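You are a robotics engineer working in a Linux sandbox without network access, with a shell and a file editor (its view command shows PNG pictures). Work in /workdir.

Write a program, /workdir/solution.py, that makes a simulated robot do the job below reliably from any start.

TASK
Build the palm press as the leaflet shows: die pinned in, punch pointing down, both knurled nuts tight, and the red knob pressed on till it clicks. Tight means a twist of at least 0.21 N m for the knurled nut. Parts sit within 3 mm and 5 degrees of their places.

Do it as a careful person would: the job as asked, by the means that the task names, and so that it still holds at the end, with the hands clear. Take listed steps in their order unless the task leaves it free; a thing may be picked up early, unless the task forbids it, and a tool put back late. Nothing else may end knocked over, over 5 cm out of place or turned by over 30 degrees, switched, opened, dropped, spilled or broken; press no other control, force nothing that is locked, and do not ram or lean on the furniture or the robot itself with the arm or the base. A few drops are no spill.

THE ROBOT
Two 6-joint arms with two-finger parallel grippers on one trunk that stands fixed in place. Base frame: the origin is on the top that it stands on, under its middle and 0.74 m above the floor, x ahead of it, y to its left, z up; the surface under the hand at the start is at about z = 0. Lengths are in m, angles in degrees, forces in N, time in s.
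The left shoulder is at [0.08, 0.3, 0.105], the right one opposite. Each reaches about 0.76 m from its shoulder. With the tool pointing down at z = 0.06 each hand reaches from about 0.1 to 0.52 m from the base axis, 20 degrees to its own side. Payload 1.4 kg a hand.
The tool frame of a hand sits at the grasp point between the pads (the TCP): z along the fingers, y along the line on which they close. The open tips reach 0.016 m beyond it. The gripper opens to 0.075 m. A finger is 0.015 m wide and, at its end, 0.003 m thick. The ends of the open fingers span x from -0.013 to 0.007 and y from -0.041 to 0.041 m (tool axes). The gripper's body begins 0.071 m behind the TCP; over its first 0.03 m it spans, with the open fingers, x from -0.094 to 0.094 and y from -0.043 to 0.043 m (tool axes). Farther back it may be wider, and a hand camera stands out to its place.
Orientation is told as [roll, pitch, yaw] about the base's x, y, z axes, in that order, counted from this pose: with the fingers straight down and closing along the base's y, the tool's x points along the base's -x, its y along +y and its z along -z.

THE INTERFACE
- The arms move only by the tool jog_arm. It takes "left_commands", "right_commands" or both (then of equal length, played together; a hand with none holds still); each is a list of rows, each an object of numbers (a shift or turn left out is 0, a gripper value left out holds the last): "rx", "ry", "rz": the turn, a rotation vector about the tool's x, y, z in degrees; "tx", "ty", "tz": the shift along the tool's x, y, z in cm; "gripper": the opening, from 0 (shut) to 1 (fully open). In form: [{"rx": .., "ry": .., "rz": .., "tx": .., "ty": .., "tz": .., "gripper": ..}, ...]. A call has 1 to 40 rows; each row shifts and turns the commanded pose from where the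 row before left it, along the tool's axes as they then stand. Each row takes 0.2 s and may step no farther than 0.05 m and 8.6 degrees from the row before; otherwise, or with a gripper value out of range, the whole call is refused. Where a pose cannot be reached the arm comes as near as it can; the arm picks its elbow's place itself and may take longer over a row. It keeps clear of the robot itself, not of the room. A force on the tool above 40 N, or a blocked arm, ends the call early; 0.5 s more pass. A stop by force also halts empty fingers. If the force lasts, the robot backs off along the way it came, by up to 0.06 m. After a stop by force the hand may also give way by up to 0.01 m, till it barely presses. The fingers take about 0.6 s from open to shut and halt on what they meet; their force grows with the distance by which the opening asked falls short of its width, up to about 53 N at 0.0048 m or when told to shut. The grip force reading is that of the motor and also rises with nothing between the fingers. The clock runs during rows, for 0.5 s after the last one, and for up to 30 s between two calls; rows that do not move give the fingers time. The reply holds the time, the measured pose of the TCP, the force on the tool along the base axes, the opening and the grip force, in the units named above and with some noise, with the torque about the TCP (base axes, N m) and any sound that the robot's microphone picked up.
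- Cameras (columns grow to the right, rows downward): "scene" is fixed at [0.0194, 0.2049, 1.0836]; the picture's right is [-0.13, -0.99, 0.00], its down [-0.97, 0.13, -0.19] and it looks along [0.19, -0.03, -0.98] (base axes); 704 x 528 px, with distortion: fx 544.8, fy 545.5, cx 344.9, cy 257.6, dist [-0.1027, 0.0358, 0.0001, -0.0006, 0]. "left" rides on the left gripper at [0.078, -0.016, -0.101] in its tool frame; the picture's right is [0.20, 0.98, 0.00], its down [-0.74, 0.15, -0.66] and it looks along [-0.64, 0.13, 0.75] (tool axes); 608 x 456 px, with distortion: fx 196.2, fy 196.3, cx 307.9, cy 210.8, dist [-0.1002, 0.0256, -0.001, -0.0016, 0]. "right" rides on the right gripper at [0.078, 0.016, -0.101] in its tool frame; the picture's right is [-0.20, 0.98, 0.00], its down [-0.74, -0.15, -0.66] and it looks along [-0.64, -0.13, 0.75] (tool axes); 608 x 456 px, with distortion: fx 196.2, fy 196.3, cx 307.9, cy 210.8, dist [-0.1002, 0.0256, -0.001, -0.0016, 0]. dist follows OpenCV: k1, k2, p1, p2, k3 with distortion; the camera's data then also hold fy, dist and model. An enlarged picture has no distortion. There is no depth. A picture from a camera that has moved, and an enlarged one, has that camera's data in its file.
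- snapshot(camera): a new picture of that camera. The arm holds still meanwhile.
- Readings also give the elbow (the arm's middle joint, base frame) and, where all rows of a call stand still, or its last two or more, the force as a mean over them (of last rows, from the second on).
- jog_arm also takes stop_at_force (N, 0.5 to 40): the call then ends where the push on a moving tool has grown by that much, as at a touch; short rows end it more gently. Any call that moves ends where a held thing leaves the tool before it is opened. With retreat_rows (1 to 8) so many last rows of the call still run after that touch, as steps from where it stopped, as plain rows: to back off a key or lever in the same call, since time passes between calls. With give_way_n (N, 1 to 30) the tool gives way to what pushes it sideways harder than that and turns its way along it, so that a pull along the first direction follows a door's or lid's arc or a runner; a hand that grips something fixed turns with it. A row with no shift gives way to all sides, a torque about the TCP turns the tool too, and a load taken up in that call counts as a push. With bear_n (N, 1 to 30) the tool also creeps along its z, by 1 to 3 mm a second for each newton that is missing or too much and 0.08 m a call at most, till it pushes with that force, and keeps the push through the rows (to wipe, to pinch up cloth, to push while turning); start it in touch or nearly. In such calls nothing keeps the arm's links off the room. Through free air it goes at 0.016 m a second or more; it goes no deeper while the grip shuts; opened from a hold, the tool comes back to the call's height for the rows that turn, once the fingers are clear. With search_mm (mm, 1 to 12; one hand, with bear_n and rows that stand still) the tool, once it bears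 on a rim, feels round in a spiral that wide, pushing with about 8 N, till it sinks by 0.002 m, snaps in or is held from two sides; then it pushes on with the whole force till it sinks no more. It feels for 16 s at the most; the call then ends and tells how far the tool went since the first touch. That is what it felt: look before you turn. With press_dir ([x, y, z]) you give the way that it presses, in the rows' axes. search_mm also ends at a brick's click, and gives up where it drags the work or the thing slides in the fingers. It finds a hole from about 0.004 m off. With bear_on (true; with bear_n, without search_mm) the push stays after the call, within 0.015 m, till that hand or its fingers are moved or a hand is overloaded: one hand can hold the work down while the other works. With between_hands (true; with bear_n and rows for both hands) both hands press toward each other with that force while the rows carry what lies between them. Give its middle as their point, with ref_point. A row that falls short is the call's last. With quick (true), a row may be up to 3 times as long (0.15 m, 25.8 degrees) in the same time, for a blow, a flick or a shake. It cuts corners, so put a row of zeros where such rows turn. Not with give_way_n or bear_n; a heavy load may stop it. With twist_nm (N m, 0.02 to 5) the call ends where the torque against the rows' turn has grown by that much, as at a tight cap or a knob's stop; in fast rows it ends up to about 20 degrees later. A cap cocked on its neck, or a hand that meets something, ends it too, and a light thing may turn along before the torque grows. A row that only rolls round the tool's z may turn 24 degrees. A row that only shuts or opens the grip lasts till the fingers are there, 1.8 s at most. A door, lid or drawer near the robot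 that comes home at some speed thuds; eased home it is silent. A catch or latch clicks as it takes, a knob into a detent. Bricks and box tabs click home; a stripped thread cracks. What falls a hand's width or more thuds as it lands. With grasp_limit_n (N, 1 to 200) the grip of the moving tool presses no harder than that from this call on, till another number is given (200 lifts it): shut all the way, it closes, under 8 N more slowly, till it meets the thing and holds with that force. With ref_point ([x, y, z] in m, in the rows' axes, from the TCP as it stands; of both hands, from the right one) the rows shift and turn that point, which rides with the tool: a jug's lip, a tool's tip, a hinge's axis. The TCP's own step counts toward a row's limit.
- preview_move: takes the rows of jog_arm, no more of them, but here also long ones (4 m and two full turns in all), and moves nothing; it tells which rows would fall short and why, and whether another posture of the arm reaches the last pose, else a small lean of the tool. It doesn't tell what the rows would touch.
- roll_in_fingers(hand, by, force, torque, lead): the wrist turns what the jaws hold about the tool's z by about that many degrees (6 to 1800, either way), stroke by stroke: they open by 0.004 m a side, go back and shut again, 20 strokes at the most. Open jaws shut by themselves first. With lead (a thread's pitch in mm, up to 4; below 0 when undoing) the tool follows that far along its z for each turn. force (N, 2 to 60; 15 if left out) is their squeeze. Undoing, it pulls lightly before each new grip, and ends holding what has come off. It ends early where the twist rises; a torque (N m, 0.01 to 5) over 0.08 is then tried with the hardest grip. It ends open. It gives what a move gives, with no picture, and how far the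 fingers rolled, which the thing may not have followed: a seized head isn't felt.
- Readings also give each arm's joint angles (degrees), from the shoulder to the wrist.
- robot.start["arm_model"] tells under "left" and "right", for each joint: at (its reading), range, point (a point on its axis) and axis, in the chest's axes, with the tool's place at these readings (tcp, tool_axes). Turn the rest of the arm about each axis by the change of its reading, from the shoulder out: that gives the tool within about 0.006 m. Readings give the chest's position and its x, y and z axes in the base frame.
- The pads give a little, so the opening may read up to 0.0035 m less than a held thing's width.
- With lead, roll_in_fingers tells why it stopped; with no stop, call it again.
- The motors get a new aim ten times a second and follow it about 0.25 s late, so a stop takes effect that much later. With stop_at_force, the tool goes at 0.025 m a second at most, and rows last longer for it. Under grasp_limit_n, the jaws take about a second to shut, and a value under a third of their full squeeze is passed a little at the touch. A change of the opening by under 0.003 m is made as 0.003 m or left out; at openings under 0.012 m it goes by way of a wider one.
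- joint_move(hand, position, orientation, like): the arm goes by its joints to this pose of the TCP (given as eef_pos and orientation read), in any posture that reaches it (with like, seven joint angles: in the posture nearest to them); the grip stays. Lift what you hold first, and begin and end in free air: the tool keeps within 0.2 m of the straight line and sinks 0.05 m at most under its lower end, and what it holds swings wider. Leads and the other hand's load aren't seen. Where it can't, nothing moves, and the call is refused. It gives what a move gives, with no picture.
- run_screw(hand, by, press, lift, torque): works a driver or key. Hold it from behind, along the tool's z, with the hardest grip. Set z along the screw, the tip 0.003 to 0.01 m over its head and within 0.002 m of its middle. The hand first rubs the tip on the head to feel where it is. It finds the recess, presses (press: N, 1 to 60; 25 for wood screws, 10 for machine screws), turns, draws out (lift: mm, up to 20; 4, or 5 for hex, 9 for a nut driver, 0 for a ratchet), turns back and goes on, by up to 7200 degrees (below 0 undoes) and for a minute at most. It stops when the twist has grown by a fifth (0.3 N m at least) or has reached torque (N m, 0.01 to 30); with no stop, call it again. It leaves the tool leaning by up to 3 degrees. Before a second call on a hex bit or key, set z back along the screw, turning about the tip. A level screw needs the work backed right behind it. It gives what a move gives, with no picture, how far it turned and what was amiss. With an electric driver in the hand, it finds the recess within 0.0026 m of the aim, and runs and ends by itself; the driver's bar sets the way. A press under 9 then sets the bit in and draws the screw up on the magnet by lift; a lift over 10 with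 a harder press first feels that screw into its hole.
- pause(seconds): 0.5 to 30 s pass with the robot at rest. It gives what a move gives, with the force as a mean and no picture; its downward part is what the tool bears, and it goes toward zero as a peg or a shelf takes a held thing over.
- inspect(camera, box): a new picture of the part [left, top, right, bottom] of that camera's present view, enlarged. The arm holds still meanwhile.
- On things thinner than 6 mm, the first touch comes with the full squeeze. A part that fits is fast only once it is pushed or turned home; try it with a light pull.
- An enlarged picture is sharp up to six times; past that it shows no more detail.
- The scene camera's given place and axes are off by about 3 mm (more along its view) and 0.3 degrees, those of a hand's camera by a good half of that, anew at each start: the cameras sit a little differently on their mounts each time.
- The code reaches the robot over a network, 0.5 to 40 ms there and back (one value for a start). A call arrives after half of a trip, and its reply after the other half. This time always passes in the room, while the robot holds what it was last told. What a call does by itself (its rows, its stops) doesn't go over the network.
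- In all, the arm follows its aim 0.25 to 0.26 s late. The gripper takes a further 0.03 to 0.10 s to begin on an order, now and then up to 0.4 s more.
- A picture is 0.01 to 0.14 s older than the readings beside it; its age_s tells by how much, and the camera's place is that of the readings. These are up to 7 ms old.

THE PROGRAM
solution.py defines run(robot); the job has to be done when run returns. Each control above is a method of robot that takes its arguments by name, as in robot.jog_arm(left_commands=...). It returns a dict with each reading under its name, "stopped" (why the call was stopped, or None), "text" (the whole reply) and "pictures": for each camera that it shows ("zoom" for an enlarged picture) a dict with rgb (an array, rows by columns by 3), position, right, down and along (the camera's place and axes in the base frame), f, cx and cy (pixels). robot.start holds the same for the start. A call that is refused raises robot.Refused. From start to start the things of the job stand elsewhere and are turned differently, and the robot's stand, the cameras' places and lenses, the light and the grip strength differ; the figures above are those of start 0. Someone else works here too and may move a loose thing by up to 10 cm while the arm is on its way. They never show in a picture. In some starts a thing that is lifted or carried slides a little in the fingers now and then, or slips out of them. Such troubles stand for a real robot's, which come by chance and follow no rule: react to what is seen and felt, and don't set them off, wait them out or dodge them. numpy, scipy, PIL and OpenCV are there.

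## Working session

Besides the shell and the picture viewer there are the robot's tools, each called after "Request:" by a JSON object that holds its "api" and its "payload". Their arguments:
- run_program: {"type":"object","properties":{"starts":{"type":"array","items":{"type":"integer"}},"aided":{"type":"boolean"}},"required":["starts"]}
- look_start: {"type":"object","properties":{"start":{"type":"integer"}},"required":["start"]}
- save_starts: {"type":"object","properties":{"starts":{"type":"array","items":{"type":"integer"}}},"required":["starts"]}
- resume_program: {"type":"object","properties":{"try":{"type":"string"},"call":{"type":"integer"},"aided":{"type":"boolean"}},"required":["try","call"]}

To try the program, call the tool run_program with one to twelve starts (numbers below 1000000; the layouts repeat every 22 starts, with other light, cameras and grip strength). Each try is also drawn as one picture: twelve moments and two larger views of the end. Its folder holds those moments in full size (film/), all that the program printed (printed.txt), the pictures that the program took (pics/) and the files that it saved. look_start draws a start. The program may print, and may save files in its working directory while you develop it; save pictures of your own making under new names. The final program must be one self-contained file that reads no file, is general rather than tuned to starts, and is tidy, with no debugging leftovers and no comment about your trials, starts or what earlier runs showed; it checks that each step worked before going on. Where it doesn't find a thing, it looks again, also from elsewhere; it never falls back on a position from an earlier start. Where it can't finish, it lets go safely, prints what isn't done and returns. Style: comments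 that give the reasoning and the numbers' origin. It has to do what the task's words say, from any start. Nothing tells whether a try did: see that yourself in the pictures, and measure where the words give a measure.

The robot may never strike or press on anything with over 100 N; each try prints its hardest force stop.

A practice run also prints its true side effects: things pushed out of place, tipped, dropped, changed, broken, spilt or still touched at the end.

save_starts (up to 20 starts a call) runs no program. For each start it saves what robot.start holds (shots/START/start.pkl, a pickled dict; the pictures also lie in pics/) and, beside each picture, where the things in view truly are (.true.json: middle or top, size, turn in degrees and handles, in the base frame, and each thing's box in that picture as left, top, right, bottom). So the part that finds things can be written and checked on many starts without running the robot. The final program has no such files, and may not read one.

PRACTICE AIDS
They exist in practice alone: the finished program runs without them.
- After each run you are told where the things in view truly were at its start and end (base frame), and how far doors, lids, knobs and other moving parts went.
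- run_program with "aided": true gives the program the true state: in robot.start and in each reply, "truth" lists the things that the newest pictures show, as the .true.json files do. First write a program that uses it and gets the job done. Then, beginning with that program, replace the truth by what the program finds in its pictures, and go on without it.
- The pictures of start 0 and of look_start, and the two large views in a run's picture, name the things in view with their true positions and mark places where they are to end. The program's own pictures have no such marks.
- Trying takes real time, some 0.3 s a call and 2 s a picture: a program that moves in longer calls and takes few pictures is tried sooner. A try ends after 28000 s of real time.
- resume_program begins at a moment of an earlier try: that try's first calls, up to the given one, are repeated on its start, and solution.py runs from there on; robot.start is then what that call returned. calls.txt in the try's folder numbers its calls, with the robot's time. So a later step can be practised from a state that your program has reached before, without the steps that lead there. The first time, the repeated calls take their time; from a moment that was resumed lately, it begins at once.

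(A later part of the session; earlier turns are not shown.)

View /workdir/view/x.png

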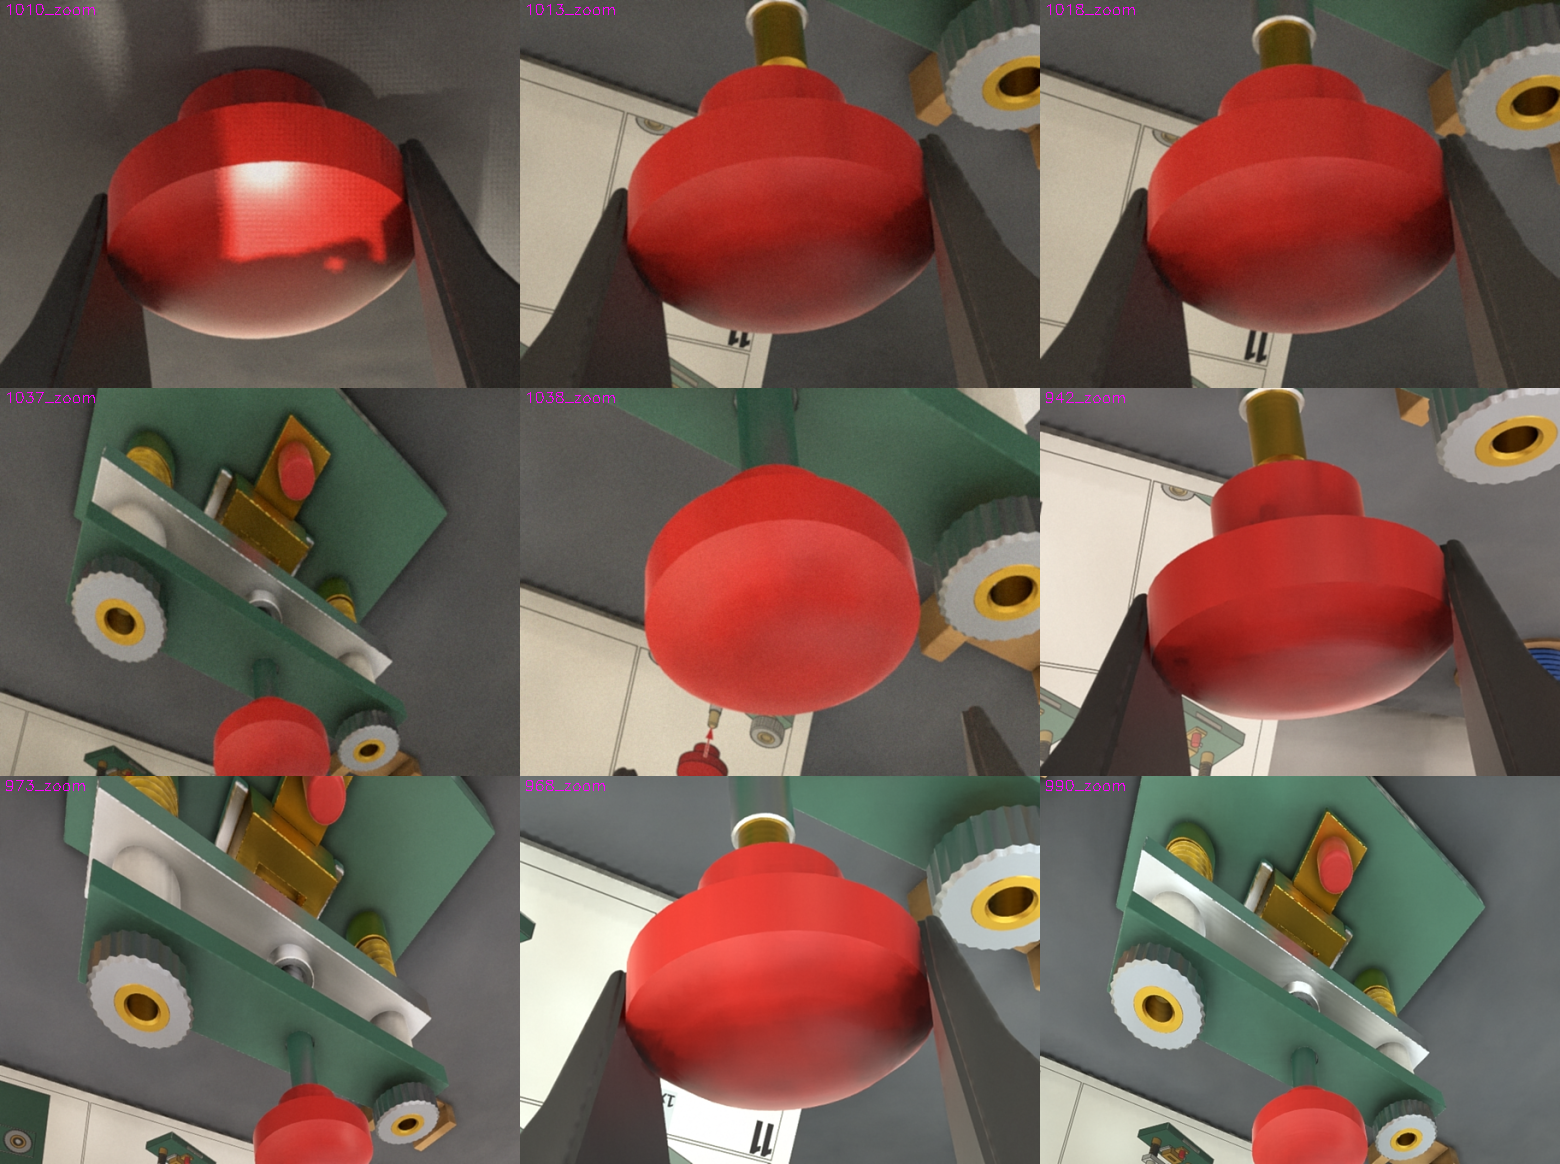

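```bash
cd /workdir/dev; sed -n 1,71p src/70_handling.py; sed -n '/^def pick_merit/,/^def lower/p' src/70_handling.py
```

```text
# ---------------------------------------------------------------- choosing a grip

SPARE_GAP = 14 * MM     # the fingers open this much wider than the part to go round it
SQUEEZE = 8 * MM        # this much narrower to hold it; the full force comes from 4.8 mm on
LET_GO = 5 * MM         # and this much to let go of it in the press
LIFT = 45 * MM          # a part goes straight up so far: over its neighbours, the rod out of its block
# The table lets the hand lean about 40 degrees to its back and 50 to the camera's side.
ANY_TILT = (-44, -37, -30, -20, -10, 0, 10, 20, 30, 40, 47, 54)


class Grip:
    """The tool's pose in a part's frame, and the width that the fingers close on."""

    def __init__(self, T, width, liking=1.0, key=None, slant=(0, 0, 0)):
        self.T, self.width, self.liking, self.key, self.slant = T, width, liking, key, slant

    def over(self, T, height):
        """The tool's pose on its way down to the part at T; `slant` is that way's in the part's frame."""
        return pose(at=height * (UP + T[:3, :3] @ self.slant)) @ T @ self.T


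def closing_axes(kind, T, axis):
    """The directions, level or nearly, in which the fingers can close along this axis of a part at T."""
    if kind.round and not axis[2]:
        if abs(T[2, 2]) > 0.98:
            return [T[:3, :3] @ rz(angle * DEG) @ axis for angle in range(0, 360, 15)]
        across = np.cross(T[:3, 2], UP)
        return [across / norm(across), -across / norm(across)]
    return [T[:3, :3] @ axis * sense for sense in (1, -1) if abs(T[2, :3] @ axis) < 0.35]


def grips_on(kind, T, tilts, floor):
    """Ways to take a part that lies at T: pads level, fingers down or leaning along the pads."""
    floor = max(floor, apply(T, kind.corners)[:, 2].min())
    for number, (point, axis, width, below, liking) in enumerate(kind.grips):
        pinch = apply(T, point)
        for (way, closing), tilt in itertools.product(enumerate(closing_axes(kind, T, axis)), np.array(tilts) * DEG):
            rot = hand(pinch, np.arctan2(-closing[0], closing[1]), tilt)[:3, :3]
            rot = turn(np.cross(rot[:, 1], closing)) @ rot
            by_socket = kind is RAM and number == BY_SOCKET
            if by_socket:
                # The socket is only 8 mm long, so the tips' leading corner goes right up to the plate.
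                if rot[:, 2] @ T[:3, 2] > -0.55:
                    continue
                pad = np.array([-7 * MM * np.sign(rot[:, 0] @ T[:3, 2]), 0, TIP_DEPTH])
            else:
                # The lowest corner of the 14 mm wide tips stays 2.5 mm over the table. Where that
                # leaves too little of the pads on a low part, the pinch moves toward that corner.
                drop = min(below, pinch[2] - floor - 2.5 * MM) - 7 * MM * abs(np.sin(tilt))
                depth = max(TIP_DEPTH - drop / np.cos(tilt), 0)
                aside = min(max(depth - 14 * MM, 0) / max(np.tan(abs(tilt)), 0.1), 5 * MM) * np.sign(tilt)
                pad = np.array([aside, 0, min(depth, 14 * MM)])
            # Grips near 15 degrees give the camera its best view of the part in the fingers,
            # and a ram plate that stands upright is safer held by its plate.
            liked = liking * (1 - 0.25 * abs(tilt - 15 * DEG)) * (0.1 if by_socket and T[2, 2] > 0.9 else 1)
            pads = [(pad, liked)]
            if from_arms(pinch) < 0.12:
                # Next to an arm's foot the hand gains room by taking the part 4 mm off the pads' middle.
                along = np.cross(closing, UP)
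                off = pad - 4 * MM * np.sign(along @ from_foot(pinch)) * along @ rot
                pads += [(off, 0.7 * liked)] * bool(abs(off[0]) < 5 * MM and off[2] < 14.5 * MM)
            for pad, liked in pads:
                grip = inv(T) @ pose(rot, pinch - rot @ pad)
                # Grips that differ only by a turn of a round part serve alike at the other end.
                key = (number, *np.round(grip[2] * [20, 20, 20, 500]), round(norm(grip[:2, 3]) * 500),
                       0 if kind.round else way)
                yield Grip(grip, width, liked, key, 0.5 * UP * by_socket)


def pick_merit(table, arm, thing, T, grip, q):
    """0 to 1 for a pick with joint angles q (from the grip up); 0 where the hand has no room."""
    gap = min(grip.width + SPARE_GAP, FULL_GAP)
    room = table.clearance(arm, q, gap, table.standing(thing), floor=False).min()
    skin = apply(grip.T, hand_skin(arm.side, gap))
    itself = Thing(thing.kind, np.eye(4)).distance(skin).min()
    room = min(room, apply(T @ grip.T, BODY_SKIN[arm.side])[:, 2].min())
    clear = room > 2 * MM and itself > 1 * MM and apply(T, skin)[:, 2].min() > 1.5 * MM
    return np.interp(room / MM, (2, 6, 15), (0.05, 0.4, 1)) if clear else 0


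def plan_seating(table, arm, seat, grip, thing, planned=()):
    """The best of the seat's equal poses for this grip: (merit, pose, height to let go at)."""
    poses = [T for T in [*planned, *seat.poses()] if (T @ grip.T)[2, 2] < 0.1]
    if not poses:
        return 0, None, None
    heights = np.linspace(0, seat.hover, int(seat.hover / (6 * MM)) + 2)
    q = joints_above(arm, [T @ grip.T for T in poses], heights[[0, -1]])
    if seat.kind is NUT:
        # There has to be room for a quarter turn clockwise.
        q = np.hstack([q, joints_above(arm, [T @ spin(-90 * DEG) @ grip.T for T in poses], [0])])
    # The nearer arm is the stiffer and the more exact one.
    merits = (comfort(q) * (1 - 0.3 * np.abs(np.nan_to_num(q[:, 0, 5])) / np.pi)
              * (1.25 - norm(seat.T[:2, 3] - ARM_BASE[arm.side][:2])))
    merits *= np.interp([np.arccos(-(T @ grip.T)[2, 2] * 0.999) / DEG for T in poses], (42, 50), (1, seat.flat))
    if seat.kind.round and seat.kind is not SPRING:
        # A camera that looks along the axis does not see how the part leans in the fingers. Such a
        # grip is useless for the pin and the rod, and a last resort for the others.
        ray = apply(grip.T @ arm.error.seat(), (0, 0, 0)) - seat.kind.middle
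        merits *= np.interp(np.arctan2(norm(ray[:2]), abs(ray[2])) / DEG, (12, 28), (0 if seat.through else 0.12, 1))
    best = 0, None, None
    for k in np.argsort(-merits)[:8]:
        if merits[k] <= best[0]:
            break
        path = joints_above(arm, [poses[k] @ grip.T], heights)[0]
        room = table.clearance(arm, np.nan_to_num(path), grip.width + LET_GO, table.standing(thing))
        lowest = 0
        if seat.slides:
            lowest = 1 + max(np.flatnonzero(room < 5 * MM), default=-1)
            if lowest >= len(heights) or heights[lowest] > 60 * MM:
                continue
        least = room[lowest:].min()
        merit = merits[k] * np.interp(least, (-1 * MM, 0, 5 * MM), (0, 0.5, 1)) * (1 - 3 * heights[lowest])
        if merit > best[0]:
            best = merit, poses[k], heights[lowest]
    return best


def reachable_grips(table, thing, T, tilts):
    """(merit, arm, grip, joint path) for each grip on the part at T that an arm reaches; best first."""
    options, grips = [], list(grips_on(thing.kind, T, tilts, table.floor(apply(T, thing.kind.middle))))
    for arm in table.arms if grips else ():
        paths = arm.error.joints([grip.over(T, height) for grip in grips
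                                  for height in np.linspace(0, LIFT, 4)]).reshape(-1, 4, 6)
        for grip, path, ease in zip(grips, paths, comfort(paths)):
            if ease > 0:
                liking = grip.liking * (1 - 0.1 * abs(path[0, 5]) / np.pi)
                liking *= 0.1 ** sum(np.abs(path[0] - q).max() < 20 * DEG for q in arm.shunned)
                options.append((ease * liking, arm, grip, path))
    return sorted(options, key=lambda option: -option[0])


class Plan:
    """Which arm takes a part by which grip, and the pose that the part goes to."""

    def __init__(self, merit=0.0, arm=None, grip=None, goal=None):
        self.merit, self.arm, self.grip, self.goal = merit, arm, grip, goal


def tipped(kind, T):
    """How far a part is from upright; lying on a face that it is gripped by counts as worse."""
    on_grip_face = not kind.round and abs(T[2, :3] @ kind.grips[0][1]) > 0.7
    return min(lean_of(T @ alike) for alike in kind.alike) + 45 * DEG * on_grip_face


def plan_direct(table, thing, T, seat, seatings):
    """The best way from pose T on the table straight to the seat; `seatings` saves work between calls."""
    best = Plan()
    tilts = ANY_TILT if tipped(thing.kind, T) > 30 * DEG else range(-10, 41, 10)
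    for merit, arm, grip, path in reachable_grips(table, thing, T, tilts):
        if merit <= best.merit:
            break
        if (arm, grip.key) not in seatings:
            seatings[arm, grip.key] = grip, plan_seating(table, arm, seat, grip, thing)
        like, (seating, goal, _) = seatings[arm, grip.key]
        if merit * seating > best.merit:
            merit *= seating * pick_merit(table, arm, thing, T, grip, path)
            if merit > best.merit:
                best = Plan(merit, arm, grip, goal @ spin(yaw_of(like.T @ inv(grip.T)) * thing.kind.round))
    return best


def free_spots(table, thing):
    """Places on the table with room for the part and a hand, well apart, the roomiest first."""
    spots = np.mgrid[0.14:0.43:0.02, -0.5:0.51:0.02, 0.01:0.02].reshape(3, -1).T
    room = nearest(spots[:, None], table.standing(thing) + MAST + KEPT_OUT, 0.2) - thing.kind.radius
    merit = np.minimum(room, 0.06) - 0.3 * np.abs(from_arms(spots) - 0.28) - 0.03 * np.abs(spots[:, 1])
    chosen = []
    for k in np.argsort(-merit):
        if room[k] > 10 * MM and all(norm(spots[k] - other) > 0.06 for other in chosen):
            chosen.append(spots[k])
    return chosen[:12]


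def ways_to_set_down(arm, kind, T, grip):
    """Poses over the origin that a turn about the closing axis brings the part into.

    Yields (merit, the rest, the pose to let go at). Where the hand would meet the table first, the
    part is let go a little short of its rest or a few millimetres over it, and settles by itself.
    """
    closing, skin = grip.T[:3, 1], apply(grip.T, hand_skin(arm.side, grip.width + LET_GO))
    ups = [(rest @ alike)[2, :3] for rest, alike in itertools.product(kind.rests, kind.alike)]
    if kind.round and abs(closing[2]) < 0.5:
        ups = [np.cross(closing, UP) * side * norm(up[:2]) + up[2] * UP for up in ups for side in (1, -1)]
    elif kind.round:
        ups = [T[2, :3]]
    for k, up in enumerate(ups):
        if abs(up @ closing) > 0.1 or any(up @ earlier > 0.99 for earlier in ups[:k]):
            continue
        rot, options = tipping(T[:3, :3] @ up).T @ T[:3, :3], []
        for short in (0, 8, -8, 16, -16):
            goal = kind.resting(rot @ turn(closing * short * DEG))
            drop = max(3 * MM - apply(goal, skin)[:, 2].min(), 0)
            options.append((1 - abs(short) / 40 - drop / (20 * MM), kind.resting(rot), raised(goal, drop)))
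        merit, rest, goal = max(options, key=lambda option: option[0])
        # The pin and the rod stand on a few millimetres, so they are not stood up from lying.
        stood_up = kind in (PIN, ROD) and up[2] > 0.9 and T[2, 2] < 0.9
        if merit > 0.2 and (goal @ grip.T)[2, 2] < -0.5 and not stood_up:
            yield merit, rest, goal


def placings(spots):
    return [shift(*spot[:2]) @ spin(yaw * DEG) for spot in spots for yaw in range(0, 360, 30)]


def plan_relay(table, thing, seat, seatings):
    """A place and pose on the table from which the part can be seated, or else stands more upright."""
    kind, best, tried = thing.kind, Plan(), {}
    places = placings([spot for spot in free_spots(table, thing)
                       if all(norm(spot[:2] - earlier[:2]) > 0.04 for earlier in seat.relays[-3:])])
    now = tipped(kind, thing.T)
    options = []
    for merit, arm, grip, path in reachable_grips(table, thing, thing.T, ANY_TILT):
        if len(options) > 150:
            break
        merit *= pick_merit(table, arm, thing, thing.T, grip, path)
        for ease, rest, goal in ways_to_set_down(arm, kind, thing.T, grip) if merit and places else ():
            if tipped(kind, rest) < now + 15 * DEG:
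                options.append((merit * ease, arm, grip, rest, goal))
    for merit, arm, grip, rest, goal in sorted(options, key=lambda option: -option[0]):
        # Without a way on to the seat, a move is still worth something if it rights the part,
        # and a little if it only gives the fingers more room.
        anyway = 0.1 if tipped(kind, rest) < now - 35 * DEG else 0.002
        q = joints_above(arm, [place @ goal @ grip.T for place in places], np.linspace(0, LIFT, 4))
        merits, looked = merit * comfort(q) * np.linspace(1, 0.9, len(q)), 0
        for k in np.argsort(-merits):
            if merits[k] * (1 if len(tried) < 40 else anyway) <= best.merit or looked >= 6:
                break
            value = merits[k] * pick_merit(table, arm, thing, places[k] @ goal, grip, q[k])
            if value > best.merit:
                name, looked = tuple(np.round((places[k] @ rest)[:3].ravel(), 2)), looked + 1
                if name not in tried and len(tried) < 40:
                    tried[name] = plan_direct(table, thing, places[k] @ rest, seat, seatings).merit
                value *= max(min(tried.get(name, 0) / 0.5, 1), anyway)
                if value > best.merit:
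                    best = Plan(value, arm, grip, places[k] @ goal)
                if value > 0.7 * merit:
                    return best
    return best


# ---------------------------------------------------------------- picking up

class NotThere(Trouble):
    """A thing is not where it was taken to be."""

    def __init__(self, text, thing):
        super().__init__(text)
        self.thing = thing


def lookalikes(table, kind, T):
    """What a part seen from afar may turn out to be."""
    middle = apply(T, kind.middle)
    there = shift(*middle[:2], table.floor(middle))
    if kind in (COLLAR, SPRING) and abs(T[2, 2]) > 0.9:
        # From straight above the two look alike; a view from close by shows their heights.
        return [Thing(twin, there) for twin in (COLLAR, SPRING)]
    if kind is RAM and lean_of(T) > 5 * DEG:
        # The plate shows from afar, but hardly on which side its dark punch is.
        return [Thing(RAM, there @ spin(heading_of(T) + yaw) @ rest) for rest in RAM.rests for yaw in (0, np.pi)]
    if kind in table.astray:
        return [Thing(kind, there @ way) for rest in kind.rests for way in ways_to_lie(kind, rest)]
    return []


def measure_lying(table, arm, thing, covariance, slide):
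    """Measure a part from the hand that is about to take it; returns the new covariance."""
    kind = thing.kind
    picture = among_things(table, arm, arm.look(thing.corners, 6 + slide / MM), thing)
    merit, T = Clues(picture, thing.middle, kind.radius / 25).slide(kind, thing.T, slide)
    T, agreement, covariance = max(
        (fit(kind.solids, start, [picture], covariance, (10, 7, 5, 3, 3, 2), kind.middle) for start in (T, thing.T)),
        key=lambda result: result[1])
    keep_lying(picture, kind, T)
    note("lying", picture, kind, T, merit=merit, ag=agreement, moved=between(thing.T, T), at=apply(T, kind.middle))
    if slide > 10 * MM and (others := lookalikes(table, kind, T)):
        best = best_guess(picture, [Thing(kind, T), *others], 10 * MM, 13)
        if best and best.score > LIKELY and (best.kind is not kind or all(
                (best.T @ alike)[:3, 2] @ T[:3, 2] < 0.98 for alike in kind.alike)):
            thing.kind, thing.T, thing.score = best.kind, best.T, best.score
            raise Trouble(f"from close by it is a {best.kind.name} that leans {lean_of(best.T) / DEG:.0f} degrees")
    if merit + agreement < 0.85:
        raise NotThere(f"the {kind.name} is not where it was seen", thing)
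    thing.T = T
    return covariance


def fit_held(picture, kind, T, tool):
    """The pose and agreement of a part last known at T, which may have slid or turned along the pads."""
    reaches = (14, 10, 7, 5, 3, 3, 2)
    best = fit(kind.solids, T, [picture], spread(1.5, 1.0, 1.5, 1.5), reaches, kind.middle)[:2]
    pinch, axes = apply(tool, (0, 0, 9 * MM)), np.kron(np.eye(2), tool[:3, :3])
    along_pads = axes @ np.diag(np.r_[np.array([2, 0.7, 2]) * MM, np.array([1, 3, 1]) * DEG] ** 2) @ axes.T
    slides = np.mgrid[-7:8, -0.6:0.7:0.6, -4:13].reshape(3, -1).T * MM @ tool[:3, :3].T
    tips = [pose(at=pinch) @ pose(turn(tool[:3, 1] * tip * DEG)) @ pose(at=-pinch) for tip in range(-24, 25, 3)]
    clues, to_beat = Clues(picture, pinch, 0.6 * MM), best[1] + 0.06
    for _, start in sorted((clues.shifted(kind, tip @ T, slides) for tip in tips), key=lambda pair: -pair[0])[:3]:
        slid = fit(kind.solids, start, [picture], along_pads, reaches[1:], apply(inv(start), pinch))[:2]
        # A shift along the view only changes the size a little, so it takes more to be believed.
        ray = (pinch - picture.eye) / norm(pinch - picture.eye)
        merit = slid[1] - 0.02 * abs((apply(slid[0] @ inv(T), pinch) - pinch) @ ray) / MM
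        if merit > to_beat:
            best, to_beat = slid, merit
    return best


def measure_held(table, arm):
    """Measure how the part sits in the fingers."""
    thing, tool = arm.held, arm.pose
    kind, thing.T = thing.kind, tool @ arm.grip
    if kind is SPRING:
        # Its coils give no clear edges; its bore leaves 2.5 mm of play on the stud for what it may slide.
        return
    picture = arm.look(thing.corners, 12)
    picture.hiders += [(other.kind.solids, other.T) for other in table.things if other.built or other is table.base]
    T, agreement = fit_held(picture, kind, thing.T, tool)
    note("held", picture, kind, T, ag=agreement, moved=between(thing.T, T), grip=apply(inv(tool) @ T, kind.middle))
    keep_held(picture, arm, T)
    if agreement < max(0.3, 0.45 * thing.agreement):
        raise Trouble(f"the {kind.name} does not sit in the fingers as it was taken")
    thing.T, thing.agreement, arm.grip = T, agreement, inv(tool) @ T


def pick(table, arm, thing, grip):
    gap = min(grip.width + SPARE_GAP, FULL_GAP)
    table.travel(arm, arm.error.joints(grip.over(thing.T, LIFT))[0], gap)
    covariance = measure_lying(table, arm, thing, doubt_of(thing.T, 5, 4) + spread(0, 1.7, 0.5, 0), 15 * MM)
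    arm.line(grip.over(thing.T, 20 * MM))
    if thing.kind is not SPRING:    # from this near its coils would be taken for its rims
        measure_lying(table, arm, thing, covariance + spread(1, 0.5, 0.3, 0.3), 3 * MM)
    try:
        arm.line(grip.over(thing.T, 2 * MM), 6 * MM)
        arm.settle(thing.T @ grip.T, 0.8 * MM)
    except Barred:
        # Next to an arm's foot the last millimetres may be barred; the pads are wide enough for 3.
        if norm(between(thing.T @ grip.T, arm.pose)[:3]) > 3 * MM:
            raise
    before = arm.pose    # DEV
    arm.width = grip.width
    arm.set_gap(grip.width + 3 * MM)
    arm.set_gap(grip.width - SQUEEZE, 3 * MM)
    note("shut", gap=arm.opening, force=arm.reply[arm.side + "_grip_force"], aim=between(thing.T @ grip.T, before),
         pulled=between(before, arm.pose))
    if not arm.holding:
        raise NotThere(f"the fingers closed to {arm.opening / MM:.0f} mm on the {thing.kind.name}", thing)
    # The pads take out what the hand was off across them; what it was off along them stays.
    off = inv(arm.pose) @ thing.T @ grip.T
    arm.grip = pose(ry(turn_of(off[:3, :3])[1]), off[:3, 3] * [1, 0, 1]) @ inv(grip.T)
    arm.held, thing.agreement, thing.score = thing, 0.0, 2.0
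    measure_held(table, arm)
    arm.line(raised(arm.pose, LIFT), 6 * MM)
    if not arm.holding:
        raise Trouble(f"the {thing.kind.name} stayed behind")
    if table.floor(thing.middle):
        table.withdraw(arm)


def lower(arm, goal, height, step, patience=0):
```

```bash
cd /workdir/dev; cat src/25_things.py; cat src/50_table.py
```

```text
# ---------------------------------------------------------------- the things of the job
# Sizes were measured in enlarged pictures. A part's frame lies in the middle of its underside,
# as it sits in the finished press; the press's x points away from the robot.

class Kind:
    """A sort of thing.

    grips: (pinch point, closing axis, width, how far below that point the fingertips may go,
    liking from 0 to 1; the little liked ones are for places that leave the hand no choice);
    rests: the other ways in which it can lie, as turns from upright (the slanted ones follow from
    the two edges that then touch the table); alike: the turns that leave it looking and working
    the same; weight: in N, from its size and metal, where it is enough to bend the arm.
    """

    def __init__(self, name, solids, count=1, grips=(), rests=(), alike=(), round_=False, weight=0.0):
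        self.name, self.solids, self.count, self.round, self.weight = name, solids, count, round_, weight
        self.grips = [(np.array(point) * MM, np.eye(3)[axis], width * MM, below * MM, liking)
                      for point, axis, width, below, liking in grips]
        self.paint = next((solid.paint for solid in solids if solid.paint), None)
        self.corners = np.vstack([solid.corners for solid in solids])
        self.middle = (self.corners.min(0) + self.corners.max(0)) / 2
        self.painted = np.vstack([solid.corners for solid in solids if solid.paint == self.paint])
        self.radius = np.linalg.norm(self.corners - self.middle, axis=1).max()
        self.rests = [self.resting(rot) for rot in (np.eye(3), *rests)]
        self.alike = [pose(rot, self.middle - rot @ self.middle) for rot in (np.eye(3), *alike)]
        self.skin = surface_points(solids, 6 * MM if grips else self.radius / 4)

    def resting(self, rot):
        """The pose on the table with this turn, its middle over the origin."""
        return pose(rot, [*-(rot @ self.middle)[:2], -(self.corners @ rot[2]).min()])


HALF_TURN, OVER, TOPPLED = rz(np.pi), ry(np.pi), ry(np.pi / 2)
POST_X, POST_Y, PIN_X, PLATE_TOP, POST_TOP, STUD_TOP = 12, 58, -26, 24, 127, 148
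POSTS = [(POST_X, POST_Y), (POST_X, -POST_Y)]


def ring(name, diameter, height, rounding, paint):
    return Kind(name, [Cylinder(diameter, (rounding, height - rounding), paint), Circle(12.9, height),
                       Circle(12.9, 0, facing=-1)], count=2, round_=True,
                grips=[((0, 0, height / 2 + 1), 1, diameter, min(height / 2 - 2, 14), 1),
                       ((0, 0, height / 2), 2, height, 9, 1), ((0, 0, height - 3), 1, diameter, 6, 0.1)],
                rests=[TOPPLED], alike=[OVER])


BASE = Kind("press base", [
    Box((-54.9, 54.9), (-84.9, 84.9), (2.6, PLATE_TOP), "green"), Circle(8.6, PLATE_TOP, (PIN_X, 0)),
    Box((30.6, 36.7), (-28.7, 28.7), (PLATE_TOP, 29.3)),
    *(Box((-5.6, 30.6), side, (PLATE_TOP, 29.3)) for side in ((22.8, 28.7), (-28.7, -22.8))),
    *(solid for at in POSTS for solid in (
        Cylinder(11.9, (PLATE_TOP, POST_TOP), at=at), Cylinder(7.85, (POST_TOP, 147.3), at=at),
        Circle(5.9, STUD_TOP, at)))])
BASE.rests = [np.eye(4)]
DIE = Kind("die", [
    Box((-18, 18), (-22, 22), (0, 19.7), "warm"), Box((-50, -18), (-12, 12), (0, 5.6), "warm"),
    Circle(9.2, 5.6, (-38, 0)), Circle(9.2, 0, (-38, 0), -1),
    Box((-4.2, 4.2), (-12.7, 12.7), (19.69, 19.7))],
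    grips=[((-2, 0, 14.5), 1, 44, 6, 1), ((-2, 0, 9), 1, 44, 7, 1), ((-2, 0, 9.85), 2, 19.7, 7, 1),
           ((0, 0, 14.5), 0, 36, 7, 0.2)],
    rests=[OVER, TOPPLED, rx(np.pi / 2), rx(-np.pi / 2)], weight=2.5)
PIN = Kind("die pin", [Cylinder(16, (17, 33.75), "red", bevels=(0, 1.25)),
                       Cylinder(8, (1.3, 17), bevels=(1.3, 0))], round_=True,
           grips=[((0, 0, 27), 1, 16, 7.5, 1)], rests=[OVER, TOPPLED, ry(77 * DEG)])
COLLAR = ring("collar", 21.8, 20, 0.25, "warm")
SPRING = ring("spring", 20.5, 40, 1.1, "warm")
SPACER = ring("spacer", 22, 28, 0.4, "pale")
RAM = Kind("ram plate", [
    Box((-16, 16), (-75, 75), (16, 30), "pale"), Box((-4, 4), (-10, 10), (0, 16)),
    Cylinder(19.6, (30, 37.8), "pale"), Circle(13.6, 38),
    *(Circle(13.2, z, (0, y), facing) for y in (POST_Y, -POST_Y) for z, facing in ((30, 1), (16, -1)))],
    grips=[((0, 0, 23), 0, 32, 10, 1), ((0, 0, 19), 2, 38, 10, 1), ((0, 0, 6), 1, 20, 7, 1),
           ((0, 0, 31.2), 1, 19.6, 0, 1), *(((0, y, 23), 0, 32, 10, 0.3) for y in (20, -20))],
    alike=[HALF_TURN], rests=[TOPPLED, rx(14.4 * DEG), OVER, ry(53 * DEG), ry(129 * DEG)], weight=1.7)
BY_SOCKET = 3       # the one grip of the ram plate that turns it upright from its side
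CROSSHEAD = Kind("crosshead", [
    Box((-14.9, 14.9), (-74.9, 74.9), (0, 12), "green"),
    *(Circle(bore, z, (0, y), facing) for y, bore in ((POST_Y, 9.1), (0, 11), (-POST_Y, 9.1))
      for z, facing in ((12, 1), (0, -1)))],
    grips=[((0, 0, 8), 0, 30, 5.5, 1), *(((0, y, 8), 0, 30, 5.5, 0.2) for y in (20, -20)),
           ((0, 0, 6), 2, 12, 12, 1)],
    rests=[TOPPLED], alike=[HALF_TURN, OVER, OVER @ HALF_TURN], weight=3.5)
NUT = Kind("knurled nut", [
    Cylinder(29.6, (7.2, 17), "pale", bevels=(1, 1)), Circle(15.7, 18, paint="warm"), Circle(8.6, 17.4),
    Cylinder(15.9, (0.5, 6.2), "warm", bevels=(0.5, 0)), Circle(8.6, 0.6, facing=-1)], count=2, round_=True,
    grips=[((0, 0, 12), 1, 29, 8.5, 1)], rests=[OVER, TOPPLED, ry(44 * DEG)])
ROD = Kind("push rod", [Cylinder(9.85, (1, 73), bevels=(1, 0)), Cylinder(7.85, (73, 84), "warm", bevels=(0, 1))],
           round_=True, grips=[((0, 0, 60), 1, 10, 12, 1)], rests=[TOPPLED])
KNOB = Kind("knob", [Cylinder(42, (15, 24), "red"), Cylinder(22, (0.2, 15), "red"),
                     Cylinder(30, (24, 27.5), "red", edges=False), Cylinder(14, (24, 30), "red", edges=False)],
            round_=True, grips=[((0, 0, 19.5), 1, 42, 10, 1)], rests=[OVER, TOPPLED, ry(56 * DEG)])
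BLOCK = Kind("pin block", [Box((-50, 50), (-25, 25), (0, 22), "warm")], alike=[HALF_TURN])
REST = Kind("wooden rest", [Box((-30, 30), (-24, 24), (0, 6), "warm"),
                            *(Box(x, (-24, 24), (0, 24), "warm") for x in ((-42, -30), (30, 42)))],
            alike=[HALF_TURN])
# The leaflet stands like a desk calendar; it is known by its green "from above" panel.
LEAFLET = Kind("leaflet", [Box((0, 3), (-210, 210), (0, 297)), Box((-0.5, 0), (-174, -67), (13, 82), "green")])
LEAFLET.rests = [LEAFLET.resting(ry(27 * DEG))]
SPOOL = Kind("spool", [Cylinder(92, (86, 90), "warm"), Cylinder(92, (0, 86), edges=False)], round_=True)
ROLL = Kind("roll", [Cylinder(124, (0, 25), "warm")], round_=True)
PARTS = [DIE, PIN, COLLAR, SPRING, RAM, SPACER, CROSSHEAD, NUT, ROD, KNOB]
LOOSE = [*PARTS, BLOCK, REST, SPOOL, ROLL]


class Thing:
    """One thing and where it is taken to be; `built` once it sits in the press."""

    def __init__(self, kind, T, score=2.0):
        self.kind, self.T, self.score, self.built = kind, T, score, False
        self.agreement = 0.0    # how well its edges fitted when it was last seen in the fingers

    @property
    def middle(self):
        return apply(self.T, self.kind.middle)

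    @property
    def corners(self):
        return apply(self.T, self.kind.corners)

    @property
    def skin(self):
        return apply(self.T, self.kind.skin)

    def overlaps(self, other):
        """Whether they take the same room; the rod has a fifth of its length in its block."""
        return (norm(self.middle - other.middle) < self.kind.radius + other.kind.radius
                and max(np.mean(a.distance(b.skin) < 2 * MM) for a, b in ((self, other), (other, self))) > 0.3)

    def distance(self, points):
        local = apply(inv(self.T), points)
        return np.min([solid.distance(local) for solid in self.kind.solids
                       if not isinstance(solid, Circle)], axis=0)


# ---------------------------------------------------------------- keeping clear of things

ROOMY = 30 * MM     # clearances are told up to this much
# The camera mast leans back from its foot at the origin; each arm stands on a foot of its own.
MAST = [Thing(Kind("mast foot", [Cylinder(110, (0, 45)), Cylinder(75, (0, 130))]), np.eye(4)),
        Thing(Kind("mast", [Cylinder(60, (0, 700))]), pose(ry(-15 * DEG), (0, 0, 0.08)))]
ARM_FOOT = Kind("arm foot", [Cylinder(90, (0, 140))])
# The robot lets no hand come nearer to either foot than this (mapped with preview_move).
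KEPT_OUT = [Thing(Kind("kept out", [Capsule(44, 71, 38), Capsule(67, 0, 115)]), shift(*foot[:2]))
            for foot in ARM_BASE.values()]
# The table stands in a corner; its walls and its left edge are counted from the press base.
WALLS = [Kind("far wall", [Box((440, 540), (-740, 900), (0, 900))]),
         Kind("right wall", [Box((-700, 540), (-740, -640), (0, 900))])]
LEFT_EDGE = 0.63
LIFTED = np.array([-12, 75, 82, 90]) * DEG      # joints 2 to 5: hand drawn in, 0.3 m high
PARKED = np.r_[-25 * DEG, LIFTED, 0]            # and swung to the arm's own side
ARM_LINK = Kind("arm link", [Cylinder(2 * LINK_RADIUS / MM, (-30, 290))])
WHOLE_HAND = Kind("hand", [Box((-96, 96), (-45, 45), (-125, 16)), Cylinder(80, (-260, -125), at=(-44, 0))])


class NoWay(Trouble):
    """No path to a posture keeps clear of things."""


def from_foot(points):
    """The level way from the nearer arm's foot to each point."""
    return (points - np.where(points[..., 1:2] > 0, ARM_BASE["left"], ARM_BASE["right"])) * [1, 1, 0]


def from_arms(points):
    return np.linalg.norm(from_foot(points), axis=-1)


def nearest(points, things, cap=ROOMY):
    """For each row of points (rows by points by 3), the least distance to any of the things."""
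    least = np.full(len(points), cap)
    low, high = points.min(1) - cap, points.max(1) + cap
    for thing in things:
        corners = thing.corners
        rows = np.flatnonzero(((low < corners.max(0)) & (high > corners.min(0))).all(1))
        if len(rows):
            row, column = np.nonzero(((points[rows] > corners.min(0) - cap)
                                      & (points[rows] < corners.max(0) + cap)).all(2))
            if len(row):
                np.minimum.at(least, rows[row], thing.distance(points[rows[row], column]))
    return least


def carried(tools, points):
    """Points of the tool's frame, for each of the tool poses."""
    return points @ tools[:, :3, :3].transpose(0, 2, 1) + tools[:, None, :3, 3]


class Table:
    """What is known to stand on the table, and both arms."""

    def __init__(self, robot):
        self.arms = [Arm(robot, side) for side in MIRROR]
        self.scene = Camera(robot, "scene")
        self.things, self.base = [], None
        self.astray = set()     # kinds of which one may lie any way up, or on the plate of the press
        self.disproved = []     # finds that did not hold from close by
        self.random = np.random.default_rng(0)

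    def other(self, arm):
        return self.arms[arm is self.arms[0]]

    def best(self, kind):
        """The likeliest things of a kind, as many as the job has of it."""
        return sorted((thing for thing in self.things if thing.kind is kind),
                      key=lambda thing: -thing.score - 2 * thing.built)[:kind.count]

    def standing(self, *but):
        """The things that no hand holds."""
        return [thing for thing in self.things
                if thing not in but and all(thing is not arm.held for arm in self.arms)]

    def lose(self, thing, near):
        """Forget a part that has fallen or tipped near this point, which is returned."""
        self.things.remove(thing)
        self.astray.add(thing.kind)
        return near

    def floor(self, points):
        """The height of what lies under these points: the table, or the plate of the press."""
        if self.base is None:
            return np.zeros(np.shape(points)[:-1])
        plate = BASE.solids[0]
        inside = (np.abs(apply(inv(self.base.T), points)[..., :2]) < plate.high[:2]).all(-1)
        return inside * plate.high[2]

    def bodies(self, arm, q=None):
        """An arm's foot, links and hand, as things to keep clear of or to look past."""
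        q = arm.q if q is None else q
        joints = forward(arm.side, q)[1][0] + arm.error.terms[10:13]
        ways = np.diff(joints[:3], axis=0)
        return [Thing(ARM_FOOT, shift(*arm.error.foot[:2])),
                *(Thing(ARM_LINK, pose(tipping(way), start)) for way, start in zip(ways, joints)),
                Thing(WHOLE_HAND, arm.error.tool(q)[0])]

    def clearance(self, arm, q, gap, things, load=None, floor=True):
        """For rows of joint angles: how far the arm, and a load (tool-frame points), keep clear.

        The other arm counts as parked, since it is before this one travels.
        """
        q = np.atleast_2d(q)
        read, joints = forward(arm.side, q)
        skin = hand_skin(arm.side, gap)
        points = carried(arm.fix @ arm.error.tool(q), skin if load is None else np.vstack([skin, load]))
        around = things + MAST + self.bodies(self.other(arm), PARKED)
        least = np.minimum(nearest(points, around + self.bodies(arm)[:1]), nearest(carried(read, skin), KEPT_OUT))
        if floor:
            least = np.minimum(least, points[..., 2].min(1))
        links = link_points(joints) + arm.error.terms[10:13]
        least = np.minimum(least, nearest(links, around, ROOMY + LINK_RADIUS) - LINK_RADIUS)
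        # The hand against its own upper arm, which is slimmer than the joints at its ends.
        upper = links[:, :7, None] - points[:, None, ::8]
        return np.minimum(least, np.linalg.norm(upper, axis=3).min((1, 2)) - 0.8 * LINK_RADIUS)

    def route(self, arm, goal, gap):
        """Rows of joint angles from here to `goal` that keep 20 mm clear, less only at the ends."""
        things, load = self.standing() + self.bodies(self.other(arm)), arm.load
        ends = self.clearance(arm, [arm.q, goal], gap, things, load)
        # Detours go toward the lifted posture: at both ends alike, then at one more than at the
        # other, and at random if that is not enough.
        lifted = [np.r_[q[0], LIFTED, q[5]] for q in (arm.q, goal)]
        shares = sorted(itertools.product((0, 0.15, 0.3, 0.5, 0.75, 1), repeat=2), key=lambda two: two[0] != two[1])
        for attempt in range(200):
            share = np.c_[[*shares[attempt]]] if attempt < len(shares) else self.random.uniform(0, 1, (2, 6))
            stops = np.array([arm.q, goal]) + share * (np.array(lifted) - [arm.q, goal])
            if attempt >= len(shares):
                stops += self.random.normal(0, 15 * DEG * attempt / 200, (2, 6))
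            if attempt and joint_room(stops).min() < 3 * DEG:
                continue
            path = rows_through(arm.side, np.vstack([arm.q, stops, goal]))
            places = forward(arm.side, np.vstack([arm.q, path]))[0][:, :3, 3]
            gone = np.cumsum(np.linalg.norm(np.diff(places, axis=0), axis=1))
            need = np.minimum(ends[0] + 0.2 * gone, ends[1] + 0.2 * (gone[-1] - gone)) - 3 * MM
            if (self.clearance(arm, path, gap, things, load) > np.minimum(need, 20 * MM)).all():
                return path
        raise NoWay(f"no free way for the {arm.side} arm")

    def move(self, arm, q, gap=None):
        if np.abs(arm.q - PARKED).max() < 5 * DEG:
            arm.go_slack()      # a stop of the other arm resets this one's command as well
        arm.fix = np.eye(4)
        path = self.route(arm, q, max(arm.opening, gap or 0))
        arm.follow(path, None if gap is None else np.full(len(path), gap))

    def park(self, arm):
        if np.abs(arm.q - PARKED).max() > 5 * DEG:
            self.move(arm, PARKED)

    def travel(self, arm, q, gap=None):
        """Take the arm to joint angles q through free air; an empty hand sets its gap on the way."""
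        self.park(self.other(arm))
        self.move(arm, q, gap)

    def withdraw(self, arm):
        """Go up till the hand and its load are 15 mm clear, or as far as the arm gets.

        The way is straight up; where the robot bars that, it slants away from the nearer arm's foot.
        """
        away = from_foot(arm.pose[:3, 3])
        for slant in (0, 0.4, 1):
            way = UP + slant * away / norm(away)
            path = arm.joints([pose(at=height * way) @ arm.pose for height in np.arange(8, 170, 8) * MM])
            path = path[np.cumprod(joint_room(path) > 0.5 * DEG) > 0]
            if not len(path):
                return
            room = self.clearance(arm, path, arm.opening, self.standing(), arm.load)
            enough = room >= min(15 * MM, room.max())
            with contextlib.suppress(Barred):
                return arm.follow(path[:enough.argmax() + 1], free=False)
        raise Trouble(f"the {arm.side} hand does not get clear")


def rows_through(side, stops):
    """Joint angles along straight pieces between stops: 25 mm or 7 degrees a row, eased at the ends."""
    fine = np.vstack([np.linspace(a, b, 20) for a, b in zip(stops, stops[1:])])
    T = forward(side, fine)[0]
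    moves = np.linalg.norm(np.diff(T[:, :3, 3], axis=0), axis=1) / (25 * MM)
    turns = np.linalg.norm(turn_of(T[1:, :3, :3] @ T[:-1, :3, :3].transpose(0, 2, 1)), axis=1) / (7 * DEG)
    gone = np.r_[0, np.cumsum(np.maximum(moves, turns) + 1e-9)]
    n = int(gone[-1]) + 3
    pace = np.cumsum(np.minimum(np.minimum(np.arange(n) + 1, n - np.arange(n)) / 2.5, 1))
    return np.column_stack([np.interp(pace / pace[-1] * gone[-1], gone, joint) for joint in fine.T])
```

```bash
cd /workdir/dev; cat o_pc.py; awk '$2>520 && $2<720' ../runs/048_start172/calls.txt | awk '{printf "%s:%s:%s ",$1,$2,substr($4,1,4)}'; echo; cat o_oor.py | head -40; cat src/55_finding.py | sed -n '/^def look_over/,$p'; cat src/60_survey.py
```

```text
import sys,os
run=sys.argv[1];f='/workdir/runs/'+run
calls=[l.split() for l in open(f+'/calls.txt')]
pc=[int(c[0]) for c in calls if c[3] in('inspect','snapshot')]
files=sorted((x for x in os.listdir(f+'/pics') if x.endswith('.png') and not x.startswith('000_')),key=lambda x:int(x.split('_')[0]))
assert len(pc)==len(files),(len(pc),len(files))
m=dict(zip(pc,files))
print(*(f+'/pics/'+m[n] for a in sys.argv[2:] for n in (range(int(a.split('-')[0]),int(a.split('-')[-1])+1)) if n in m))
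379:520.6:jog_ 380:522.2:jog_ 381:522.2:insp 382:525.4:jog_ 383:526.1:join 384:527.3:jog_ 385:528.4:jog_ 386:529.2:join 387:536.5:jog_ 388:537.3:join 389:543.3:jog_ 390:543.3:snap 391:543.6:insp 392:545.0:insp 393:545.9:insp 394:550.5:jog_ 395:550.5:snap 396:550.8:insp 397:551.9:insp 398:552.4:insp 399:552.7:insp 400:552.9:insp 401:554.2:insp 402:562.6:jog_ 403:562.7:snap 404:563.0:insp 405:564.1:insp 406:564.4:insp 407:564.6:insp 408:565.7:insp 409:566.8:insp 410:573.8:jog_ 411:573.8:snap 412:574.1:insp 413:575.7:insp 414:577.1:insp 415:585.6:jog_ 416:586.3:join 417:589.3:jog_ 418:589.3:snap 419:589.6:insp 420:591.0:insp 421:591.6:insp 422:593.3:insp 423:599.7:jog_ 424:600.4:join 425:605.2:jog_ 426:605.2:snap 427:605.5:insp 428:607.0:insp 429:608.7:insp 430:608.9:insp 431:614.2:jog_ 432:614.2:snap 433:614.5:insp 434:616.0:insp 435:618.0:insp 436:619.7:insp 437:625.2:jog_ 438:625.2:snap 439:625.4:insp 440:626.4:insp 441:626.7:insp 442:626.9:insp 443:627.0:insp 444:627.2:insp 445:628.3:insp 446:635.6:jog_ 447:636.3:join 448:640.1:jog_ 449:640.1:snap 450:640.4:insp 451:641.0:insp 452:641.2:insp 453:641.4:insp 454:641.5:insp 455:641.9:insp 456:643.6:insp 457:651.5:jog_ 458:651.6:snap 459:651.8:insp 460:652.0:insp 461:662.2:jog_ 462:663.3:jog_ 463:663.3:snap 464:663.6:insp 465:663.9:insp 466:672.8:jog_ 467:672.8:snap 468:673.1:insp 469:673.4:insp 470:674.1:insp 471:678.6:jog_ 472:678.6:snap 473:678.9:insp 474:680.4:insp 475:680.6:insp 476:681.2:insp 477:681.3:insp 478:681.6:insp 479:682.8:insp 480:690.3:jog_ 481:691.0:join 482:695.8:jog_ 483:695.8:snap 484:696.2:insp 485:697.5:insp 486:697.7:insp 487:697.8:insp 488:698.0:insp 489:699.7:insp 490:706.8:jog_ 491:707.5:join 492:711.5:jog_ 493:711.5:snap 494:711.9:insp 495:713.4:insp 496:713.7:insp 497:713.9:insp 498:715.2:insp 499:716.5:insp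 500:717.5:insp 
from lib import *
import glob
for folder in sorted(glob.glob('/workdir/runs/%s*'%sys.argv[1])):
    L=load_rec(folder);prev=None;c=0
    for n,name,kw,r in L:
        t=r.get('text','')
        if ('out of reach' in t or 'blocked' in t) and c<4:
            c+=1
            side='left' if 'left_commands' in kw else 'right'
            print(folder[-7:],n,side,len(kw.get(side+'_commands',[])),'q0',np.round(prev[side+'_joint angles']),'q1',np.round(r[side+'_joint angles']),r[side+'_eef_pos'],'\n    ',[l for l in t.split('\n') if 'reach' in l or 'blocked' in l][0][:400])
        if 'left_joint angles' in r: prev=r
def look_over(table, kinds, centre=(0.25, 0), radius=1.0):
    """Survey the table round this point, from lookout after lookout, till these kinds are found."""
    spots = TABLE_TOP[5::20, 5::20].reshape(-1, 3)
    spots = spots + np.outer(table.floor(spots) + 2 * MM, UP)
    spots = spots[(np.linalg.norm(spots[:, :2] - centre[:2], axis=1) < radius)
                  & (from_arms(spots) < 0.56) & (from_arms(spots) > 0.06)
                  & (spots[:, 1] < table.base.T[1, 3] + LEFT_EDGE)]
    options = [(arm, q + table.random.normal(0, 1.5 * DEG, 6) * [3, 1, 1, 0, 0, 3])
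               for arm, q in lookouts(table) if arm.held is None]
    least, doubted = max(len(spots) // 100, 1), []
    for _ in range(12):
        sure = [thing for thing in table.standing() if thing.score > SURE]
        spots = spots[nearest(spots[:, None], sure + MAST) > 10 * MM]
        if not lacking(table, kinds) or not len(spots):
            break
        seen = [well_seen(table, arm, q, spots).sum() for arm, q in options]
        for k in np.argsort(seen)[::-1]:
            arm, q = options[k]
            if table.clearance(arm, q, FULL_GAP, table.standing())[0] > 25 * MM:
                break
        if seen[k] < least:
            break
        del options[k]
        try:
            table.travel(arm, q, FULL_GAP)
        except NoWay:
            continue
        unsure = survey(table, arm)
        note("lookout", side=arm.side, q=str(np.round(q / DEG)), gain=int(seen[k]), of=len(spots), lack=[k.name for k in lacking(table, kinds)])
        spots = spots[~well_seen(table, arm, q, spots)]
        # What was not made out gets a second look, from elsewhere.
        for place in unsure:
            if sum(norm(place - other) < 30 * MM for other in doubted) < 2:
                doubted.append(place)
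                spots = np.vstack([spots, np.tile(place, (8, 1))])
    if not lacking(table, PARTS):
        table.things = [thing for thing in table.things if thing in table.best(thing.kind)]


# ---------------------------------------------------------------- learning the arms' errors

def locate_camera(table, pictures, starts, covariance, reaches):
    """Fit the base from each start; returns the camera's true pose, the agreement and the covariance."""
    picture = pictures[0]
    seen, agreement, covariance = max(
        (fit(BASE.solids, start, pictures, covariance, reaches, apply(inv(start), picture.eye))
         for start in starts), key=lambda result: result[1])
    camera = table.base.T @ inv(seen) @ picture.T
    for each in pictures: note("base", each, BASE, seen, ag=agreement, moved=between(picture.T, camera))
    return camera, agreement, covariance


def learn_from_base(table, arm, loose):
    """One sighting for the arm's error model; `loose` while the camera may be several degrees off."""
    picture = arm.look(table.base.corners, 25 if loose else 10)
    base = table.base.T
    starts = [base]
    if loose:
        clues = Clues(picture, base[:3, 3], 2.5 * MM)
        for _ in range(2):
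            middle = picture.project(base[:3, 3])
            old, new = picture.rays([middle, middle + clues.match(BASE, base, 20)[1]])
            swing = turn(np.cross(old, new) / norm(old) / norm(new))
            base = pose(swing, picture.eye - swing @ picture.eye) @ base
        starts = [nudged(base, np.r_[0, 0, 0, new / norm(new) * roll * DEG]) for roll in (0, -4, 4)]
    camera, agreement, covariance = locate_camera(
        table, [picture], starts, spread(20, 20, 5, 5) if loose else spread(5, 5, 1.5, 1.5),
        (20, 14, 10, 8, 5, 4, 3, 2) if loose else (10, 6, 4, 3, 2))
    if agreement > 0.55:
        arm.error.learn(arm.q, camera, covariance)
    return agreement > 0.55


def views_of_base(table, arm):
    """Postures that differ in every joint and from which the hand's camera sees the base."""
    toward = np.arctan2(*(table.base.T[:3, 3] - ARM_BASE[arm.side])[1::-1])
    # Heading (from the line to the base), tilt, the tool's distance from the base, its height.
    for heading, tilt, back, height in ((0, 25, 60, 230), (-45, 30, 40, 240), (-85, 15, 0, 220),
                                        (-20, 45, 100, 220), (20, 20, 130, 210), (50, 35, 40, 230),
                                        (90, 15, 30, 215), (10, 25, -10, 215)):
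        heading = toward + heading * DEG
        at = table.base.T[:3, 3] + rz(heading) @ [-back * MM, 0, height * MM]
        # The wrist bends only so far: lean the hand outward till the arm reaches the pose.
        poses = [nudged(hand(at, heading, tilt * DEG), np.r_[0, 0, 0, rz(toward) @ [0, -lean * DEG, 0]])
                 for lean in range(0, 40, 5)]
        q = arm.error.joints(poses)
        q = q[joint_room(q) > 4 * DEG][:1]
        if len(q) and table.clearance(arm, q, FULL_GAP, table.standing())[0] > 25 * MM:
            yield q[0]


def calibrate(table, arm):
    learnt = 0
    for q in views_of_base(table, arm):
        table.travel(arm, q)
        learnt += learn_from_base(table, arm, loose=learnt < 3)
    if learnt < 4:
        raise Trouble(f"the {arm.side} hand's camera does not make out the press base")


def find_base(table, camera):
    """Look for the base with this camera; a hand first goes high up in front of the mast."""
    for arm in table.arms:
        table.park(arm)
        arm.error.forget()
    table.things, table.base = [], None
    if camera in table.arms:
        table.travel(camera, np.r_[60 * DEG, LIFTED, 50 * DEG])
    survey(table, camera, [BASE])
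    if not table.things:
        raise Trouble("the press base is not in view")
    T, view = table.best(BASE)[0].T, camera.view()
    if view.rough:
        # The base stands level, so its seeming lean is the camera's own.
        T = pose(at=view.eye) @ pose(tipping(T[:3, 2]).T) @ pose(at=-view.eye) @ T
    table.base = Thing(BASE, shift(*T[:2, 3]) @ spin(yaw_of(T)))
    table.things = [table.base]


def square_up(table):
    """Move the world so that the feet of the arms learnt so far stand where they are said to.

    The arms know better than the first view where on the table the base is, and how it is turned.
    """
    learnt = [arm.error for arm in table.arms if arm.error.sightings]
    seen, said = np.array([error.foot for error in learnt]), np.array([ARM_BASE[error.side] for error in learnt])
    move = shift(*said.mean(0)[:2]) @ spin(np.arctan2(*(seen[0] - seen[-1])[:2])) @ shift(*-seen.mean(0)[:2])
    table.base.T = move @ table.base.T
    for error in learnt:
        error.move_world(move)


def set_up(table):
    """Find the base, learn both arms' errors from it, and look the table over."""
    for camera in (table.scene, *table.arms):
        try:
            find_base(table, camera)
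            for arm in table.arms:
                calibrate(table, arm)
                square_up(table)
            pictures = []
            for arm in table.arms[::-1]:
                table.travel(arm, np.r_[35 * DEG, LIFTED, 0])
                pictures.append(arm.snapshot())
            find_leaflet(table, pictures)
            table.things += [Thing(wall, shift(*table.base.T[:2, 3])) for wall in WALLS]
            return look_over(table, [*PARTS, BLOCK, REST])
        except Trouble as trouble:
            last = trouble
    raise last
```

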